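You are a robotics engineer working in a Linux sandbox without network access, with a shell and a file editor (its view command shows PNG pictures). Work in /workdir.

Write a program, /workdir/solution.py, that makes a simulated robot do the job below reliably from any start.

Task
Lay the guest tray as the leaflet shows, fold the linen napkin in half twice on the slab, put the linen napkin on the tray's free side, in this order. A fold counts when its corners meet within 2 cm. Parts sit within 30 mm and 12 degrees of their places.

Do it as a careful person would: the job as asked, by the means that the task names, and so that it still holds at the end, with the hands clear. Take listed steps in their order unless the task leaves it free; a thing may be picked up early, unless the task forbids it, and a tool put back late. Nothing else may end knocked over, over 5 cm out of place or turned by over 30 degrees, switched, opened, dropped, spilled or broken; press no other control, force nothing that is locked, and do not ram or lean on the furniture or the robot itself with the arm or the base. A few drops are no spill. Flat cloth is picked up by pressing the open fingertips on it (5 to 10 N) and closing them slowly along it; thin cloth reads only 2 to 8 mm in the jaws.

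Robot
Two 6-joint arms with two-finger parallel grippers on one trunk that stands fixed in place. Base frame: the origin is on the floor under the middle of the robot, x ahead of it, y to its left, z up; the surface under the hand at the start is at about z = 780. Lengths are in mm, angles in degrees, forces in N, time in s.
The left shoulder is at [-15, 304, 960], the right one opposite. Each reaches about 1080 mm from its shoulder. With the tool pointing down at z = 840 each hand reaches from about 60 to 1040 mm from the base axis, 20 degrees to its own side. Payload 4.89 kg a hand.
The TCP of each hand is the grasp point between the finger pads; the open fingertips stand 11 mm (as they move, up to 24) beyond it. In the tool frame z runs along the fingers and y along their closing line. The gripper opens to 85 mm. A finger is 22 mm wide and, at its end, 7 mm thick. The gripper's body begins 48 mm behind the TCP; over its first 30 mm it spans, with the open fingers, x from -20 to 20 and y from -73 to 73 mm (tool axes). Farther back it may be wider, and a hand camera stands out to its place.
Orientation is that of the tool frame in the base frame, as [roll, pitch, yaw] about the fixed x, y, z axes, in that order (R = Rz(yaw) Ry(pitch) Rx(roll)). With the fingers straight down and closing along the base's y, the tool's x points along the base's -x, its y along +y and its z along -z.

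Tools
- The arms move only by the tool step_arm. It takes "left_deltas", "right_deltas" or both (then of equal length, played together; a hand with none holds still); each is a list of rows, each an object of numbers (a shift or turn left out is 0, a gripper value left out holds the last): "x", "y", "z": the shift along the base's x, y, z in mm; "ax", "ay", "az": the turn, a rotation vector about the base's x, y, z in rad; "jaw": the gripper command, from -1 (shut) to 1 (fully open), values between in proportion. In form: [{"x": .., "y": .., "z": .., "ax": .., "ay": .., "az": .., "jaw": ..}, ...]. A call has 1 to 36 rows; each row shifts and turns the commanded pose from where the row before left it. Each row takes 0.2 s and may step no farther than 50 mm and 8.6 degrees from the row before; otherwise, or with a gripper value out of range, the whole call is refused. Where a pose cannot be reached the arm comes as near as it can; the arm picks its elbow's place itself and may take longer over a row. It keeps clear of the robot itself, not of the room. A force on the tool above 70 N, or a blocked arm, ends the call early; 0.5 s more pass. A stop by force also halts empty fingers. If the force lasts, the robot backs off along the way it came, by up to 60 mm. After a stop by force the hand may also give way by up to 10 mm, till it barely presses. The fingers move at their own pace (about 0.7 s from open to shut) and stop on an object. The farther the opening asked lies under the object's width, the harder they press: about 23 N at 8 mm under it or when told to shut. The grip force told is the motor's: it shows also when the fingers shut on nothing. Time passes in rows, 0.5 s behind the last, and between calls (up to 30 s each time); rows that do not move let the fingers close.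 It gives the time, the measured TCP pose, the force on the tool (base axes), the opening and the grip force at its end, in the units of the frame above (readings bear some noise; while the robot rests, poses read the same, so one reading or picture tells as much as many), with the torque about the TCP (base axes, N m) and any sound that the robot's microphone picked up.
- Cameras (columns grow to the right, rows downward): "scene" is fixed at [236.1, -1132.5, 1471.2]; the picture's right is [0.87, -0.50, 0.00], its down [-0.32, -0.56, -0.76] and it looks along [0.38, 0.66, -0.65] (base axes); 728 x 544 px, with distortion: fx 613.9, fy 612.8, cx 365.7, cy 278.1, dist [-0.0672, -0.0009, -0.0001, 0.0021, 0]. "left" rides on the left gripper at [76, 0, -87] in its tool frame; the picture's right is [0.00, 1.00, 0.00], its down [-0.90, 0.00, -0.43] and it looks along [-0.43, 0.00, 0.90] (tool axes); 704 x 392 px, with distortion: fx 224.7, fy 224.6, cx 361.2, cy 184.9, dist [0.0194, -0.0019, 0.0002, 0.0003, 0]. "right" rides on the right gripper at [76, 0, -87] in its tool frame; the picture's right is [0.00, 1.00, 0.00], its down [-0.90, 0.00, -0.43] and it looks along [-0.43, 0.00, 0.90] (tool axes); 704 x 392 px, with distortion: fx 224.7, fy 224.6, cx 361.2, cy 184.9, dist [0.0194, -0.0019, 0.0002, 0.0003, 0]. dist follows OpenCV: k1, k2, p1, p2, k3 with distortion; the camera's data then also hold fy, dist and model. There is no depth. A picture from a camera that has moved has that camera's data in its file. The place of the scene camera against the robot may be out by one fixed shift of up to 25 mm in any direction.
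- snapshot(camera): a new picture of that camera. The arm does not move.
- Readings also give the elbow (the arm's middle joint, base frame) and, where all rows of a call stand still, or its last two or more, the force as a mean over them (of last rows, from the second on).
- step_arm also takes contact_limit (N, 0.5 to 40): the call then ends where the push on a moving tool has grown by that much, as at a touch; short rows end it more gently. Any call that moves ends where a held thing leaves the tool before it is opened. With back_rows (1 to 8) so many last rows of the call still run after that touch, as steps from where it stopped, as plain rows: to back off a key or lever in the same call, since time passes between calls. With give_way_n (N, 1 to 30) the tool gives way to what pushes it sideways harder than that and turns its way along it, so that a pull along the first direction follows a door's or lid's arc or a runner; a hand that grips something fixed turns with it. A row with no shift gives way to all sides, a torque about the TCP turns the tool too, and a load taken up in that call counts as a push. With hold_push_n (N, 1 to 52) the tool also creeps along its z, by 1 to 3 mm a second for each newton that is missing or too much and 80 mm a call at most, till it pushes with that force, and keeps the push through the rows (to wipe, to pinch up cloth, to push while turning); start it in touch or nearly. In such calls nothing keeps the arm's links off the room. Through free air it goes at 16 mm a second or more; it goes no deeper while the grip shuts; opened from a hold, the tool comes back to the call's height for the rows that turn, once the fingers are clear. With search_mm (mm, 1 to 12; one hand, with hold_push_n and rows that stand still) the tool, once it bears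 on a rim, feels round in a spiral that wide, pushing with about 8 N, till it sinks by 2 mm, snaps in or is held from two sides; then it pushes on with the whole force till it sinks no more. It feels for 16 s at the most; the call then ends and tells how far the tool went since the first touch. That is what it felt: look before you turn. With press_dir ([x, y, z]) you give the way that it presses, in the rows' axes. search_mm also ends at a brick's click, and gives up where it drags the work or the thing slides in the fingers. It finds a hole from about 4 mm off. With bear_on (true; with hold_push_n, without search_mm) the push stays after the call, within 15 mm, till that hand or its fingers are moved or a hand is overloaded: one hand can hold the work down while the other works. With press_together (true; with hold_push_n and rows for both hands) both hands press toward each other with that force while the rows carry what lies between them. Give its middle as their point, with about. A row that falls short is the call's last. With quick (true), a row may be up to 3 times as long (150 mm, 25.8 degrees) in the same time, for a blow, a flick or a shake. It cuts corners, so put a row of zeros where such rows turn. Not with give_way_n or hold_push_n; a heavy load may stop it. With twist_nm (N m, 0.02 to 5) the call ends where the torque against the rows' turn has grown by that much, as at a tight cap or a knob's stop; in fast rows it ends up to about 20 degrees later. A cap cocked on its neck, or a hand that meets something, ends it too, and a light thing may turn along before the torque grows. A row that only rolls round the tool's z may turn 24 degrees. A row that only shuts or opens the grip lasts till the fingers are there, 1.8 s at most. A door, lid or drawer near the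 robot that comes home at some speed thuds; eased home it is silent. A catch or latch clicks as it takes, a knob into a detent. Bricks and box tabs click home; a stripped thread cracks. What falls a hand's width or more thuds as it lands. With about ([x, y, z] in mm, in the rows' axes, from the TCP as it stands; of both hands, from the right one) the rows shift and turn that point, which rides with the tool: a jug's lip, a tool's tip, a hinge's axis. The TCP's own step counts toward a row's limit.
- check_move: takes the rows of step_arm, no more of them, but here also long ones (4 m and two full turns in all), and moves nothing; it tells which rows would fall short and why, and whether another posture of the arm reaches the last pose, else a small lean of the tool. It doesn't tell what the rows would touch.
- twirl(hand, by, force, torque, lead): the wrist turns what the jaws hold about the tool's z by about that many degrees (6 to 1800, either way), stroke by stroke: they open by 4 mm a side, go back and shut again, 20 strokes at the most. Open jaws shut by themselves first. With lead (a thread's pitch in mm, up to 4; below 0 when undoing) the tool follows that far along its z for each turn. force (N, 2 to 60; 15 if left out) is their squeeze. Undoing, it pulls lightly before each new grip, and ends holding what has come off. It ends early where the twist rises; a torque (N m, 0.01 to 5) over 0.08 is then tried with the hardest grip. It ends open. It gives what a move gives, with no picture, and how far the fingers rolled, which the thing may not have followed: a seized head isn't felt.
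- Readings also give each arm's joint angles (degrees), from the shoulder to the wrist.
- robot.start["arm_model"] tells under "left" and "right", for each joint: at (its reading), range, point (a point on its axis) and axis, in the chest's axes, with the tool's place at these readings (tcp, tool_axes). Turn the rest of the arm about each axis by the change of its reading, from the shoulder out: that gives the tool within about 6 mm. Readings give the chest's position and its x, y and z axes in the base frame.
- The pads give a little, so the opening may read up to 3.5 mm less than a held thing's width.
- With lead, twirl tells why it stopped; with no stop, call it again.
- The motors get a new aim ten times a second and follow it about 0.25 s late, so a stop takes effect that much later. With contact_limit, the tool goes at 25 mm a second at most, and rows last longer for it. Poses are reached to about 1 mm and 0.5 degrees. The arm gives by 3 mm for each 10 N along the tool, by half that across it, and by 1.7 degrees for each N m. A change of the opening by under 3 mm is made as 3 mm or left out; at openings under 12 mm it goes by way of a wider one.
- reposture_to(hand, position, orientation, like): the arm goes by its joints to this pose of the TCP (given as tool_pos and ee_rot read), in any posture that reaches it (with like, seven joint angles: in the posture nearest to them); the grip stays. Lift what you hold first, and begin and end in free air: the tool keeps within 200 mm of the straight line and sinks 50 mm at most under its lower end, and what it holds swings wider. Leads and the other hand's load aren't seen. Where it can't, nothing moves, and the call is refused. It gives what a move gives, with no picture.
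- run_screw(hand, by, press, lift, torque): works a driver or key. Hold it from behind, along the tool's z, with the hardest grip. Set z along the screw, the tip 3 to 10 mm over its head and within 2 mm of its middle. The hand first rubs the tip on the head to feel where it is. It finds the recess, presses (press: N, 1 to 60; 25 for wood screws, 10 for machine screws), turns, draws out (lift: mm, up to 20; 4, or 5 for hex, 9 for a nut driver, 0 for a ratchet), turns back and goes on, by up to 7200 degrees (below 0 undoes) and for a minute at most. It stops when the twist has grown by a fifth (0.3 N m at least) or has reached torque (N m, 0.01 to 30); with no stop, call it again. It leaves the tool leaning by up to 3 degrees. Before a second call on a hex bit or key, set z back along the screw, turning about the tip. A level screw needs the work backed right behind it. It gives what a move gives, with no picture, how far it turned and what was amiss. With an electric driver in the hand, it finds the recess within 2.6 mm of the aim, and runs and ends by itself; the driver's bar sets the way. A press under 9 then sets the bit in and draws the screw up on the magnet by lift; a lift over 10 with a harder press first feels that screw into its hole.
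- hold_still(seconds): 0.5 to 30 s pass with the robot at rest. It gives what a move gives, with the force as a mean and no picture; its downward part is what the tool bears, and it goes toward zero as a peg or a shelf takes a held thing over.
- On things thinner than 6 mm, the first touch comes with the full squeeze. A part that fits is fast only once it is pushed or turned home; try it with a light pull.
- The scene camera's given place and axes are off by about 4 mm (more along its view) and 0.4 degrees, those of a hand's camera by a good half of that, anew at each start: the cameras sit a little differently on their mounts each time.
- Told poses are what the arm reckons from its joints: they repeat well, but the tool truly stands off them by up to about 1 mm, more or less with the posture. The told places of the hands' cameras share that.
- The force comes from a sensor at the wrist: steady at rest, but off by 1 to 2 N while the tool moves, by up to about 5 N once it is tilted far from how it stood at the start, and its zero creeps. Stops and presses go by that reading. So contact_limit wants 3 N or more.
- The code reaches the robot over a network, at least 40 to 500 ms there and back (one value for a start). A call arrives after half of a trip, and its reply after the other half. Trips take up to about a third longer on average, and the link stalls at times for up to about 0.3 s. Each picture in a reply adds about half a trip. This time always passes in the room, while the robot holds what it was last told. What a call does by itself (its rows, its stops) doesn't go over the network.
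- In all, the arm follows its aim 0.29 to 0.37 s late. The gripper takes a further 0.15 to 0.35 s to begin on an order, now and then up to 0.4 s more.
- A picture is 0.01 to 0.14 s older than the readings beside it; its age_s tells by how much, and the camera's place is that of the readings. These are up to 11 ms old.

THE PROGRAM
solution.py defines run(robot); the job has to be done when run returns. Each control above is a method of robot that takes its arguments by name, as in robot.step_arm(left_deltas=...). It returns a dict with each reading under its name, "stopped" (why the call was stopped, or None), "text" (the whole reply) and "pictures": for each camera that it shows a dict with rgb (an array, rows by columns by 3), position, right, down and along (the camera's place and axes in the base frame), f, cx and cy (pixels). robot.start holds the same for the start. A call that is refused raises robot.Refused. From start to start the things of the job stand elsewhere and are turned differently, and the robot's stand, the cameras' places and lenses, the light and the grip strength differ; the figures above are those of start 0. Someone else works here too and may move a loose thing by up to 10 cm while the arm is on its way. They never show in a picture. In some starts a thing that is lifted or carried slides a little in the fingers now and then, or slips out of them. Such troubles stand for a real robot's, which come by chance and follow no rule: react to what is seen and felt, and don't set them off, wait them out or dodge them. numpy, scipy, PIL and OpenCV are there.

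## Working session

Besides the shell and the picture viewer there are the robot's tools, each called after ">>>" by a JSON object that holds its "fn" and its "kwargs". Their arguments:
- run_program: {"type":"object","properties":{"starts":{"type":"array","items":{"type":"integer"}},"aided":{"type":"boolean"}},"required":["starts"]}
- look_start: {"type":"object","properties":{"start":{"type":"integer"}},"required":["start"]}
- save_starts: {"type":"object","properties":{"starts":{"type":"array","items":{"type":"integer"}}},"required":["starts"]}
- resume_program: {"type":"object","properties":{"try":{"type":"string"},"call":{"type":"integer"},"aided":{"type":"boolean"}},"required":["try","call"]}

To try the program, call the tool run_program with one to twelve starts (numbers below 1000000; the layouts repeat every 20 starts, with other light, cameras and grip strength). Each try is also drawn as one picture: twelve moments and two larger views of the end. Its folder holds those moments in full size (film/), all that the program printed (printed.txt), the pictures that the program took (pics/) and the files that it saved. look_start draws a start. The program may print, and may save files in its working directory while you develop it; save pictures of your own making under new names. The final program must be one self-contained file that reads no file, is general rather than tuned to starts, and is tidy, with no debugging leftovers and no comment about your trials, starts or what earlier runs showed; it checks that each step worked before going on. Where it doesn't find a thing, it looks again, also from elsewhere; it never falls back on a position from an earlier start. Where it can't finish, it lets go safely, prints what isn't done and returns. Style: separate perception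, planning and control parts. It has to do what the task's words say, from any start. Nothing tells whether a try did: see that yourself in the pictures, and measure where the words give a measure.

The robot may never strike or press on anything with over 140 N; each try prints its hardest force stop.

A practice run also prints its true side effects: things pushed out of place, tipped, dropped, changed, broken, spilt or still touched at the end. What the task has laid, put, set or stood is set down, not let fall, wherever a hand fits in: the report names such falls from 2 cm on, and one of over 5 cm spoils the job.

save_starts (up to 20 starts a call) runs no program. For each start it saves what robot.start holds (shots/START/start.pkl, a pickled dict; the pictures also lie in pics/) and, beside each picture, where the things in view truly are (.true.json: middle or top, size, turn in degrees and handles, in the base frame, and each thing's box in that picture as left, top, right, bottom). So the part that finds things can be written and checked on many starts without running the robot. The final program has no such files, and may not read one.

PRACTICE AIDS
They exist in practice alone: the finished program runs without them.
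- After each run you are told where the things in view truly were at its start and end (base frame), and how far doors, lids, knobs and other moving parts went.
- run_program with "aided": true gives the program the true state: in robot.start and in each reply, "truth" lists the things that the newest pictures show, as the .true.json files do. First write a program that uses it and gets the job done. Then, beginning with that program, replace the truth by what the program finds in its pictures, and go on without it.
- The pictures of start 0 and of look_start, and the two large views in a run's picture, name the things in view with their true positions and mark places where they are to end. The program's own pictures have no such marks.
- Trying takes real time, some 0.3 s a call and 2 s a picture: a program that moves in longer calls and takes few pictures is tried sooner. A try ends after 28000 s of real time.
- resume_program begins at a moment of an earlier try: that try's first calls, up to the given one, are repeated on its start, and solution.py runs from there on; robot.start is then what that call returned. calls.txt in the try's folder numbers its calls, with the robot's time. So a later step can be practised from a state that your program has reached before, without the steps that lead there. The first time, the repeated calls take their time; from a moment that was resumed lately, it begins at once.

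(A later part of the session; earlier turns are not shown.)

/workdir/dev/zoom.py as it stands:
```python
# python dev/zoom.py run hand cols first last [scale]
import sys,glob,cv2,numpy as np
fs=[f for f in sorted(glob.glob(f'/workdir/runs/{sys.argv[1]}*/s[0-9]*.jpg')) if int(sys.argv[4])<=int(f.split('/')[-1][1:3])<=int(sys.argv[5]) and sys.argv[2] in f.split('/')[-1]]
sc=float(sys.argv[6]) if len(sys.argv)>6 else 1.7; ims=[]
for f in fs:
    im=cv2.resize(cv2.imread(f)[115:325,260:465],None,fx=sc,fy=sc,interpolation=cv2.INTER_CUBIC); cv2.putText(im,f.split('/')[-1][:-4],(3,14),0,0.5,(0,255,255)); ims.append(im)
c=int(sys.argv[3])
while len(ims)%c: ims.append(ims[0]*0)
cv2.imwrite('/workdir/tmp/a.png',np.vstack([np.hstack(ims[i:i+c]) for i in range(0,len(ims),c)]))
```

```bash
cd /workdir && cat runs/058_start62/log.txt | tail -n +5 | cut -c1-200; python dev/zoom.py 058 right 6 1 18 1.2
```

```text
[230] DRAPE fold_again {'right': [547.0, 114.0, 0.0], 'left': [646.0, 114.0, -180.0]} tail 90 end [389.5   8. ] head -90 hang 96 room [  7.4 -19.6]
[239]       push 5 [(40.3, 7.8), (40.7, 7.8)]
[243]       push 8 [(11.5, 8.9), (11.5, 7.8)]
[244]     bite0 [11.1, 11.1] [[664, -9, 781], [665, -7, 783], [664, 234, 782], [664, 237, 781]]
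[248]       push 5 [(42.4, 7.3), (42.4, 8.0)]
[252]       push 9 [(11.1, 6.6), (11.5, 8.1)]
[253]     bite1 [11.1, 11.1] [[666, 6, 781], [667, 8, 783], [667, 220, 782], [667, 224, 781]]
[257]       push 5 [(42.4, 7.4), (42.4, 8.0)]
[261]       push 9 [(13.2, 7.0), (12.4, 8.0)]
[261]     pressed [13.2, 12.4] [[666, 18, 781], [666, 21, 782], [667, 207, 782], [667, 210, 781]]
[265]     bite2 [7.6, 6.7] [[670, 33, 781], [669, 37, 784], [665, 204, 782], [666, 207, 781]]
[267]     lifted [7.6, 6.3] [[676, 59, 781], [675, 60, 783], [674, 167, 782], [674, 167, 781]]
[270]     hang [7.6, 6.3] [[466, 208, 834], [467, 196, 842], [470, 233, 833], [468, 216, 833]]
[274]     laid [7.1, 2.7] [[469, 91, 782], [470, 81, 781], [469, 97, 783], [471, 95, 782]]
[274] WORST 16.0
[276]     opened [7.1, 19.9] [[470, 91, 782], [470, 80, 781], [470, 97, 783], [471, 95, 782]]
[278]     slid [7.1, 19.9] [[470, 91, 781], [470, 80, 781], [470, 97, 783], [471, 95, 782]]
[280]     letgo [20.4, 19.9] [[469, 91, 782], [471, 81, 781], [470, 97, 784], [471, 96, 783]]
[280] WORST 16.0
[284]     upright [20.4, 19.9] [[470, 92, 782], [471, 82, 781], [470, 98, 784], [471, 96, 783]]
[284] WORST 16.0
[286]     again [20.4, 2.3] [[470, 93, 782], [471, 83, 781], [470, 99, 784], [471, 98, 782]]
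[292] WORST 16.0
[295]     rim [85.3, 2.3] [[457, -52, 782], [459, -61, 781], [457, -45, 783], [458, -47, 783]]
[297]     over [85.3, 2.3] [[468, -157, 810], [468, -163, 801], [468, -153, 815], [469, -153, 813]]
[299]     down [85.3, 2.3] [[458, -187, 785], [460, -197, 784], [457, -182, 786], [458, -183, 785]]
[301]     released [85.3, 20.4] [[458, -187, 785], [460, -197, 784], [457, -182, 786], [458, -183, 785]]
[305]     end [85.3, 84.8] [[458, -187, 784], [460, -197, 784], [456, -184, 786], [458, -183, 785]]
[305] WORST 14.0
[305] END cpu 2
```

View /workdir/tmp/a.png

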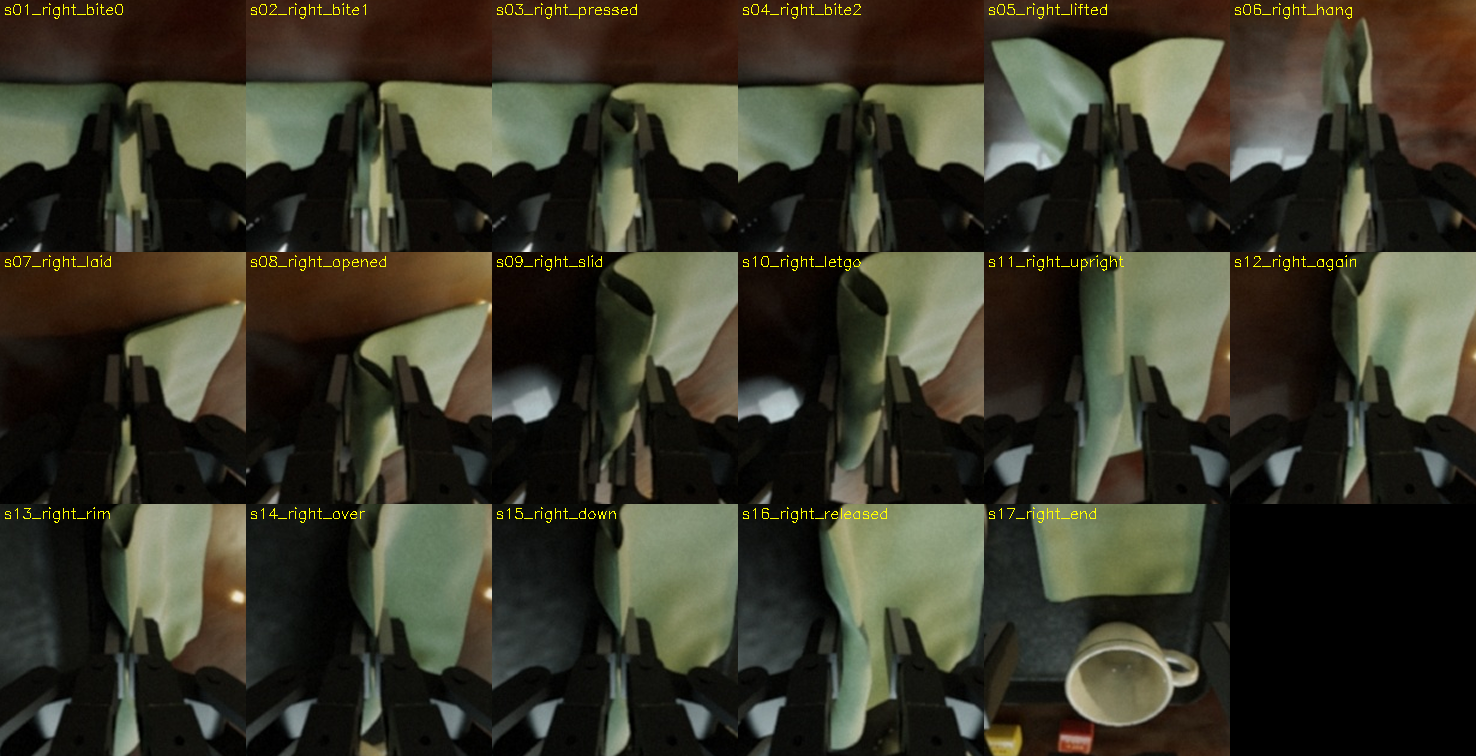

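```bash
cd /workdir; cp dev/exp.py tmp/exp_058.py; for s in 63 69 71; do echo == $s; grep -v -e push -e examine -e 'transit room' runs/047_start$s/log.txt | sed -n '/seen/,$p' | cut -c1-190 | head -44; done; cat dev/seq.py
```

```text
== 63
[97]   seen 12 area 0.32 True rect [ 447.9 -610.6] 42.8 [163.7 126.3] gaps [-5.  15.5 25.6 20.4] [[438, -617, 781], [397, -699, 781], [471, -711, 781], [480, -490, 781]]
[97] DRAPE spread {'right': [479.0, -522.0, -2.0]} tail -92 end [445.  335.6] head 125 hang 345 room [14.3 13.1]
[110]   pinch [2.1] [[439, -617, 781], [397, -699, 781], [474, -712, 781], [476, -502, 781]]
[127]   laid True [2.1] [[476, 203, 781], [623, 117, 780], [661, 281, 781], [437, 342, 787]]
[136]     off 4.9 True {'right': [-1.5, -0.2, -4.7, -0.0, -0.1, -0.1]}
[136]   free [[452, 218, 781], [621, 123, 780], [655, 292, 781], [405, 387, 781]]
[142]   seen 13 area 0.67 True rect [506.7 256.6] 88.0 [208.5 198.4] gaps [ -8.4  25.2 -14.6  32.9] [[452, 218, 781], [621, 123, 780], [655, 292, 781], [405, 387, 781]]
[142] DRAPE spread {'right': [598.0, 128.0, 53.0], 'left': [621.0, 285.0, -79.0]} tail 171 end [660.2 250.6] head 0 hang 238 room [20.  17.5]
[160]   pinch [2.1, 0.8] [[446, 210, 781], [607, 138, 780], [632, 287, 780], [414, 378, 782]]
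[171]     guarded False [[-0.3, 68.5, -0.4], [2.0, -68.9, -0.1]] [2.1, 0.0]
[177]   laid False [2.1, 0.0] [[458, 131, 793], [667, 162, 797], [500, 174, 781], [447, 190, 781]]
[181]   free [[458, 131, 793], [691, 145, 780], [500, 175, 782], [447, 190, 781]]
[186]   seen 14 area 0.51 True rect [532.  177.3] 153.5 [187.8 147.7] gaps [ 6.2 31.3 -0.9  1.7] [[458, 131, 793], [691, 145, 780], [500, 175, 782], [447, 190, 781]]
[186] DRAPE spread {'left': [437.0, 215.0, -106.0], 'right': [477.0, 103.0, -12.0]} tail 23 end [452.2 250.6] head 180 hang 238 room [3.8 1. ]
[203]   pinch [2.1, 8.1] [[455, 117, 783], [691, 146, 780], [499, 174, 782], [453, 178, 780]]
[214]     guarded False [[-4.6, -96.0, 0.6], [0.9, 93.7, -2.3]] [1.6, 2.1]
[220]   laid True [1.6, 2.1] [[429, 189, 794], [676, 155, 781], [619, 412, 781], [479, 298, 781]]
[229]     off 4.1 True {'left': [-1.3, 0.9, -3.4, -0.0, -0.4, 0.3], 'right': [-0.3, -0.5, -4.1, 0.0, -0.2, -0.5]}
[229]   free [[427, 183, 786], [676, 159, 781], [616, 418, 781], [479, 293, 781]]
[234]   seen 15 area 0.66 True rect [548.1 272.2] 97.1 [227.2 213.4] gaps [ 32.2  17.1 -11.4  18.7] [[427, 183, 786], [676, 159, 781], [616, 418, 781], [479, 293, 781]]
[234] DRAPE spread {'right': [654.0, 180.0, 58.0], 'left': [451.0, 187.0, -29.0]} tail 91 end [452.2 250.6] head 180 hang 238 room [13.5  9. ]
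[252]   pinch [2.1, 3.6] [[440, 201, 802], [648, 166, 781], [614, 411, 781], [484, 273, 781]]
[261]     guarded False [[-0.5, 71.1, -1.6], [-3.8, -75.5, 0.4]] [2.1, 3.1]
[267]   laid True [2.1, 3.1] [[472, 368, 822], [436, 154, 793], [671, 173, 781], [538, 341, 781]]
[277]     off 4.1 True {'right': [-1.0, -1.3, -3.8, -0.0, -0.3, -0.3], 'left': [-0.5, 0.4, -2.1, 0.0, -0.2, 0.2]}
[277]   free [[449, 369, 808], [409, 115, 781], [664, 164, 781], [529, 337, 781]]
[285]   seen 17 area 0.67 True rect [523.4 233.9] 105.8 [222.1 205.4] gaps [27.3 13.4  4.8 19.2] [[449, 369, 808], [409, 115, 781], [664, 164, 781], [529, 337, 781]]
[285] DRAPE spread {'left': [633.0, 178.0, 66.0], 'right': [434.0, 138.0, -43.0]} tail 101 end [660.2 250.6] head 0 hang 238 room [20.   7.4]
[302]   pinch [0.0, 2.1] [[438, 360, 805], [433, 133, 781], [636, 178, 780], [531, 335, 781]]
[302]   laid False [0.0, 2.1] [[438, 360, 805], [433, 133, 781], [636, 178, 780], [531, 335, 781]]
[306]   free [[437, 362, 804], [425, 120, 781], [650, 162, 781], [531, 335, 781]]
[312]   seen 18 area 0.64 True rect [520.5 245.1] 98.8 [248.7 198.1] gaps [11.  11.3 17.6 37.3] [[437, 362, 804], [425, 120, 781], [650, 162, 781], [531, 335, 781]]
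[312] DRAPE spread {'left': [617.0, 174.0, 64.0]} tail 154 end [445.  145.6] head -125 hang 345 room [20.  15.6]
[325]   pinch [1.6] [[450, 357, 802], [421, 114, 781], [629, 169, 780], [545, 327, 781]]
[340]   laid True [1.6] [[553, 400, 781], [517, 334, 781], [433, 144, 785], [556, 260, 781]]
[349]     off 3.2 True {'left': [-0.8, -0.1, -3.1, -0.0, -0.1, -0.1]}
[349]   free [[547, 392, 781], [509, 327, 781], [406, 89, 781], [550, 246, 781]]
[352]   seen 19 area 0.39 True rect [499.5 219.6] 51.9 [226.6 112.1] gaps [ 7.6 22.  17.6 23.1] [[547, 392, 781], [509, 327, 781], [406, 89, 781], [550, 246, 781]]
[352] DRAPE spread {'left': [548.0, 358.0, 7.0]} tail -83 end [445.  335.6] head 125 hang 345 room [20. 19.]
[369]   pinch [2.1] [[537, 382, 797], [508, 336, 781], [419, 101, 781], [552, 266, 781]]
[384]   laid True [2.1] [[416, 348, 810], [522, 153, 781], [543, 61, 781], [505, 259, 781]]
[393]   free [[381, 377, 781], [505, 178, 781], [525, 77, 781], [488, 283, 781]]
[398]   seen 21 area 0.33 True rect [485.9 232.6] 108.1 [215.7  89.7] gaps [ 4.  -3.4 22.2 16. ] [[381, 377, 781], [505, 178, 781], [525, 77, 781], [488, 283, 781]]
[402] END cpu 9
== 69
[82]   seen 12 area 0.23 True rect [ 512.7 -719.9] 53.4 [155.4  82.1] gaps [-6.4  5.6 -1.8  5.7] [[508, -749, 781], [493, -846, 781], [491, -715, 815], [525, -618, 781]]
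[82] DRAPE spread {'right': [524.0, -650.0, 4.0]} tail -86 end [470.3 235.9] head 125 hang 345 room [20.  18.9]
[92]   pinch [2.0] [[512, -748, 781], [483, -847, 781], [495, -708, 812], [524, -636, 780]]
[108]   laid True [2.0] [[566, 125, 781], [585, -44, 781], [669, 132, 781], [464, 245, 790]]
[116]     off 3.4 True {'right': [-0.8, 0.1, -3.3, 0.0, 0.0, 0.0]}
[116]   free [[564, 125, 781], [580, -39, 781], [669, 147, 781], [435, 283, 781]]
[122]   seen 13 area 0.54 True rect [541.6 137.2] 77.9 [179.  149.3] gaps [-26.3  22.9  -5.   26.6] [[564, 125, 781], [580, -39, 781], [669, 147, 781], [435, 283, 781]]
[122] DRAPE spread {'right': [566.0, -10.0, 23.0], 'left': [635.0, 143.0, -87.0]} tail 154 end [685.6 150.9] head 0 hang 238 room [20.  17.3]
[136]   pinch [2.0, 0.0] [[570, 116, 784], [570, -19, 780], [645, 143, 780], [435, 265, 781]]
[136]   laid False [2.0, 0.0] [[570, 116, 784], [570, -19, 780], [645, 143, 780], [435, 265, 781]]
[139]   free [[569, 118, 785], [579, -36, 781], [667, 145, 781], [431, 264, 781]]
[145]   seen 14 area 0.54 True rect [539.9 127.3] 87.3 [178.6 160. ] gaps [-27.2  26.4   4.   22.8] [[569, 118, 785], [579, -36, 781], [667, 145, 781], [431, 264, 781]]
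[145] DRAPE spread {'right': [565.0, -7.0, 22.0], 'left': [633.0, 144.0, -88.0]} tail 154 end [685.6 150.9] head 0 hang 238 room [20.  17.3]
[158]   pinch [2.4, 1.5] [[571, 109, 788], [573, -19, 781], [647, 145, 780], [430, 252, 781]]
[164] STOPPED stopped in row 18 (left hand): the held thing left the tool; the commanded pose is now the measured one
[168]   laid False [2.4, 0.0] [[495, 15, 815], [697, 64, 792], [559, 143, 781], [426, -5, 781]]
[171]   free [[494, 16, 815], [717, 59, 781], [559, 143, 781], [427, -4, 781]]
[177]   seen 15 area 0.46 True rect [573.8  79.9] 0.6 [215.6 130.1] gaps [  9.2  27.4 -17.9   7.5] [[494, 16, 815], [717, 59, 781], [559, 143, 781], [427, -4, 781]]
[177] DRAPE spread {'right': [455.0, 14.0, -55.0], 'left': [677.0, 50.0, 35.0]} tail 96 end [685.6 150.9] head 0 hang 238 room [20.  15.7]
[195]   pinch [4.4, 2.4] [[487, 12, 795], [703, 59, 783], [561, 142, 781], [459, 12, 780]]
[207]     guarded False [[-2.1, 47.3, -0.0], [2.3, -46.2, -0.4]] [2.0, 2.4]
[212]   laid True [2.0, 2.4] [[662, 79, 791], [667, 315, 804], [561, 147, 787], [692, 24, 794]]
[220]     off 4.7 True {'right': [-0.3, -1.6, -4.4, -0.0, -0.0, -0.4], 'left': [-0.6, 0.7, -3.0, -0.1, 0.3, 0.3]}
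[220]   free [[669, 78, 782], [678, 316, 782], [567, 142, 788], [710, -8, 781]]
[225]   seen 16 area 0.43 True rect [660.4 152.9] 95.5 [197.9 118.4] gaps [ 27.1  18.6 -11.   -1.9] [[669, 78, 782], [678, 316, 782], [567, 142, 788], [710, -8, 781]]
[225] DRAPE spread {'left': [597.0, 149.0, -77.0], 'right': [702.0, 23.0, 11.0]} tail 43 end [477.6 150.9] head 180 hang 238 room [19.3 16.3]
[239]   pinch [1.5, 2.0] [[646, 65, 787], [695, 305, 781], [576, 139, 781], [707, 14, 780]]
[247]     guarded False [[-4.8, -86.2, 0.7], [-0.1, 83.4, -1.1]] [1.5, 2.0]
[252]   laid True [1.5, 2.0] [[511, 155, 793], [675, 251, 810], [701, 53, 790], [473, 61, 791]]
[260]     off 3.5 True {'left': [-0.8, 0.6, -3.2, -0.0, -0.4, 0.3], 'right': [-1.1, -1.2, -3.1, -0.0, -0.3, -0.4]}
[260]   free [[453, 133, 782], [668, 247, 813], [702, 47, 790], [446, 26, 782]]
[266]   seen 18 area 0.68 True rect [568.1 136.4] 5.6 [262.2 198.1] gaps [11.1 15.6  3.7  7. ] [[453, 133, 782], [668, 247, 813], [702, 47, 790], [446, 26, 782]]
[266] DRAPE spread {'left': [679.0, 70.0, 49.0]} tail 139 end [470.3  45.9] head -125 hang 345 room [20.  16.4]
[278]   pinch [0.0] [[465, 125, 781], [687, 233, 810], [686, 63, 780], [455, 20, 782]]
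[278]   laid False [0.0] [[465, 125, 781], [687, 233, 810], [686, 63, 780], [455, 20, 782]]
[281]   free [[465, 125, 781], [685, 233, 810], [707, 43, 783], [455, 20, 782]]
[285]   seen 19 area 0.67 True rect [578.7 128.1] 4.5 [260.8 196.7] gaps [ 6.5 14.8  2.8 12. ] [[465, 125, 781], [685, 233, 810], [707, 43, 783], [455, 20, 782]]
[285] DRAPE spread {'left': [683.0, 65.0, 47.0], 'right': [473.0, 47.0, -34.0]} tail 95 end [685.6 150.9] head 0 hang 238 room [ 2.7 -1.5]
[300]   pinch [1.5, 2.0] [[467, 118, 784], [690, 221, 810], [676, 57, 780], [480, 39, 780]]
[310]     guarded False [[0.5, -67.2, -0.1], [0.4, 68.0, -0.3]] [1.5, 2.0]
[315]   laid True [1.5, 2.0] [[445, 44, 781], [494, 300, 782], [700, 277, 796], [695, 43, 794]]
[324]     off 3.7 True {'left': [-0.1, 1.0, -3.3, -0.1, 0.1, 0.2], 'right': [-0.6, -1.1, -3.5, -0.0, -0.0, -0.4]}
[324]   free [[456, 33, 781], [491, 296, 783], [735, 293, 783], [727, 21, 784]]
[329]   seen 20 area 0.93 True rect [593.7 162.8] 87.5 [266.5 265.4] gaps [23.   2.3 -1.8 -2. ] [[456, 33, 781], [491, 296, 783], [735, 293, 783], [727, 21, 784]]
== 71
[104]   seen 16 area 0.29 True rect [ 537.4 -617.9] 29.9 [156.  121.7] gaps [ 2.9 16.7 -5.1 22.6] [[535, -640, 781], [491, -723, 781], [582, -656, 789], [584, -527, 781]]
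[104] DRAPE spread {'right': [573.0, -553.0, -19.0]} tail -109 end [445.  284.9] head 125 hang 345 room [20.  17.9]
[115]   pinch [2.0] [[535, -640, 781], [490, -722, 781], [589, -656, 790], [576, -540, 781]]
[130]   laid True [2.0] [[517, 161, 780], [588, 11, 787], [604, 118, 790], [436, 291, 793]]
[139]     off 3.8 True {'right': [-1.2, -0.4, -3.6, -0.0, -0.4, -0.0]}
[139]   free [[517, 164, 781], [587, 21, 783], [609, 144, 782], [421, 328, 781]]
[145]   seen 17 area 0.51 True rect [494.  173.9] 101.2 [219.3 134.7] gaps [ 2.3  8.9  6.2 31. ] [[517, 164, 781], [587, 21, 783], [609, 144, 782], [421, 328, 781]]
[145] DRAPE spread {'left': [564.0, 35.0, 53.0]} tail 143 end [445.   94.9] head -125 hang 345 room [20.  16.2]
[157]   pinch [2.0] [[520, 154, 781], [570, 43, 783], [611, 133, 786], [427, 313, 781]]
[171]   laid True [2.0] [[532, 218, 781], [451, 90, 806], [608, 152, 783], [599, 322, 781]]
[180]     off 3.2 True {'left': [-1.3, -0.1, -2.9, -0.0, -0.4, -0.6]}
[180]   free [[531, 218, 781], [453, 86, 780], [608, 152, 782], [599, 322, 781]]
[182]   seen 18 area 0.53 True rect [527.  212.3] 26.8 [223.8 156.9] gaps [-13.   35.  -19.5  38. ] [[531, 218, 781], [453, 86, 780], [608, 152, 782], [599, 322, 781]]
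[182] DRAPE spread {'left': [608.0, 324.0, -23.0], 'right': [601.0, 177.0, 78.0]} tail 183 end [660.2 199.9] head 0 hang 238 room [20.  18.2]
[201]   pinch [2.8, 1.5] [[534, 229, 781], [452, 86, 781], [598, 154, 792], [607, 325, 781]]
[212]     guarded False [[-6.7, -66.3, 0.7], [5.9, 67.5, 0.8]] [2.8, 1.5]
[218]   laid True [2.8, 1.5] [[473, 350, 781], [469, 82, 781], [629, 83, 788], [670, 301, 805]]
[226]     off 4.0 True {'left': [-0.6, -0.5, -3.9, 0.0, -0.2, 0.2], 'right': [-0.3, -0.6, -3.6, -0.1, -0.0, -0.0]}
[226]   free [[469, 335, 781], [498, 68, 781], [669, 76, 785], [686, 309, 781]]
[231]   seen 19 area 0.80 True rect [592.4 203.2] 92.0 [268.1 228.1] gaps [ 2.7 17.6  7.3  2.2] [[469, 335, 781], [498, 68, 781], [669, 76, 785], [686, 309, 781]]
[231] DRAPE spread {'right': [491.0, 311.0, 49.0], 'left': [683.0, 319.0, -36.0]} tail 273 end [452.2 199.9] head 180 hang 238 room [20.   5.3]
[248]   pinch [1.5, 2.4] [[491, 318, 780], [494, 84, 781], [674, 89, 784], [672, 316, 781]]
[256]     guarded False [[-2.0, 87.7, 1.0], [-0.6, -89.8, 1.2]] [1.5, 2.4]
[262]   laid True [1.5, 2.4] [[444, 89, 794], [673, 83, 781], [680, 341, 781], [457, 288, 803]]
[271]     off 4.5 True {'right': [-0.4, -0.4, -4.5, 0.0, 0.0, 0.0], 'left': [-1.1, 0.0, -3.1, 0.1, -0.3, 0.0]}
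[271]   free [[408, 76, 781], [673, 83, 781], [681, 341, 781], [453, 300, 781]]
[277]   seen 21 area 0.92 True rect [545.8 206.4] 179.5 [268.2 264.3] gaps [ 0.4 12.6  4.8 30.8] [[408, 76, 781], [673, 83, 781], [681, 341, 781], [453, 300, 781]]
[277] DRAPE spread {'left': [657.0, 317.0, -41.0], 'right': [655.0, 105.0, 51.0]} tail 180 end [660.2 199.9] head 0 hang 238 room [20.  18.5]
[292]   pinch [1.5, 2.0] [[423, 79, 781], [658, 110, 780], [666, 309, 780], [464, 298, 781]]
[301]     guarded False [[-0.8, -65.5, -0.2], [0.7, 65.2, 0.8]] [2.0, 2.0]
[307]   laid True [1.5, 2.0] [[420, 81, 781], [659, 89, 797], [665, 308, 788], [475, 298, 781]]
[315]     off 3.9 True {'left': [-0.7, 0.4, -3.0, 0.0, 0.2, 0.2], 'right': [0.7, -0.2, -3.8, 0.1, 0.2, -0.3]}
[315]   free [[420, 81, 781], [684, 74, 781], [707, 346, 781], [475, 298, 781]]
[320]   seen 22 area 0.93 True rect [562.  208.2] 87.2 [269.2 266.2] gaps [37.1  1.  11.2 -1.7] [[420, 81, 781], [684, 74, 781], [707, 346, 781], [475, 298, 781]]
[320] DRAPE spread {'left': [443.0, 99.0, -49.0], 'right': [663.0, 95.0, 38.0]} tail 88 end [452.2 199.9] head 180 hang 238 room [20.  15.6]
[335]   pinch [2.0, 2.0] [[451, 93, 780], [658, 89, 780], [705, 331, 781], [473, 283, 781]]
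[344] STOPPED stopped in row 8 (left hand): the held thing left the tool; the commanded pose is now the measured one
[344]     guarded False [[0.3, -66.4, 0.2], [-1.9, 63.8, -0.7]] [0.0, 2.0]
[350]   laid False [0.0, 2.0] [[621, 125, 781], [450, 92, 796], [679, 117, 785], [712, 108, 781]]
[353]   free [[621, 125, 781], [451, 89, 780], [679, 117, 785], [712, 108, 781]]
[358]   seen 23 area 0.56 True rect [612.3 108.1] 156.5 [240.4 158.2] gaps [-9.5 11.   8.  43.7] [[621, 125, 781], [451, 89, 780], [679, 117, 785], [712, 108, 781]]
[358] DRAPE spread {'right': [722.0, 120.0, -69.0]} tail 201 end [445.  284.9] head 125 hang 345 room [20.  15.4]
[373]   pinch [2.4] [[627, 125, 781], [462, 81, 781], [696, 120, 784], [725, 109, 780]]
[388]   laid True [2.4] [[530, 135, 798], [571, 74, 781], [639, 169, 781], [454, 292, 800]]
# python dev/seq.py batch starts... -> rows of napkin pictures with planned grips
import sys,re; sys.path.insert(0,'/workdir/dev')
from pt import *
batch=sys.argv[1]; rows=[]; H=210; sc=float(sys.argv[2])
for s in sys.argv[3:]:
    d=f'/workdir/runs/{batch}_start{s}'; ev=pickle.load(open(d+'/events.pkl','rb')); ims=[]
    dr=[e for e in ev if e[1]=='DRAPE']
    fs=sorted(glob.glob(d+'/p[0-9]*.pkl'))
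    for n,tag,D in [(e[2],e[3],e[4]) for e in dr]+[(len(fs),'end',None)]:
        v,T=load(fs[n-1]); nap=[t for t in T if t['name']=='linen napkin']
        c=np.array(nap[0]['centre'][:2]) if nap else np.array([550,100])
        sil=napkin_silhouette(v,c,260)
        im=draw(v,c,H,sc,None,T,f'{s} {tag}')
        px=lambda p:(int((c[1]+H-p[1])/sc),int((c[0]+H-p[0])/sc))
        for h,g in (D['grips'].items() if D else ()):
            g=np.array(g); u=towards(g[2]+90)*D['opening']/2
            cv2.line(im,px(g[:2]-u),px(g[:2]+u),(255,0,0),2)
        ims.append(im)
    rows.append(ims)
n=max(map(len,rows))
sheet([im for r in rows for im in r+[r[0]*0]*(n-len(r))],n)
```

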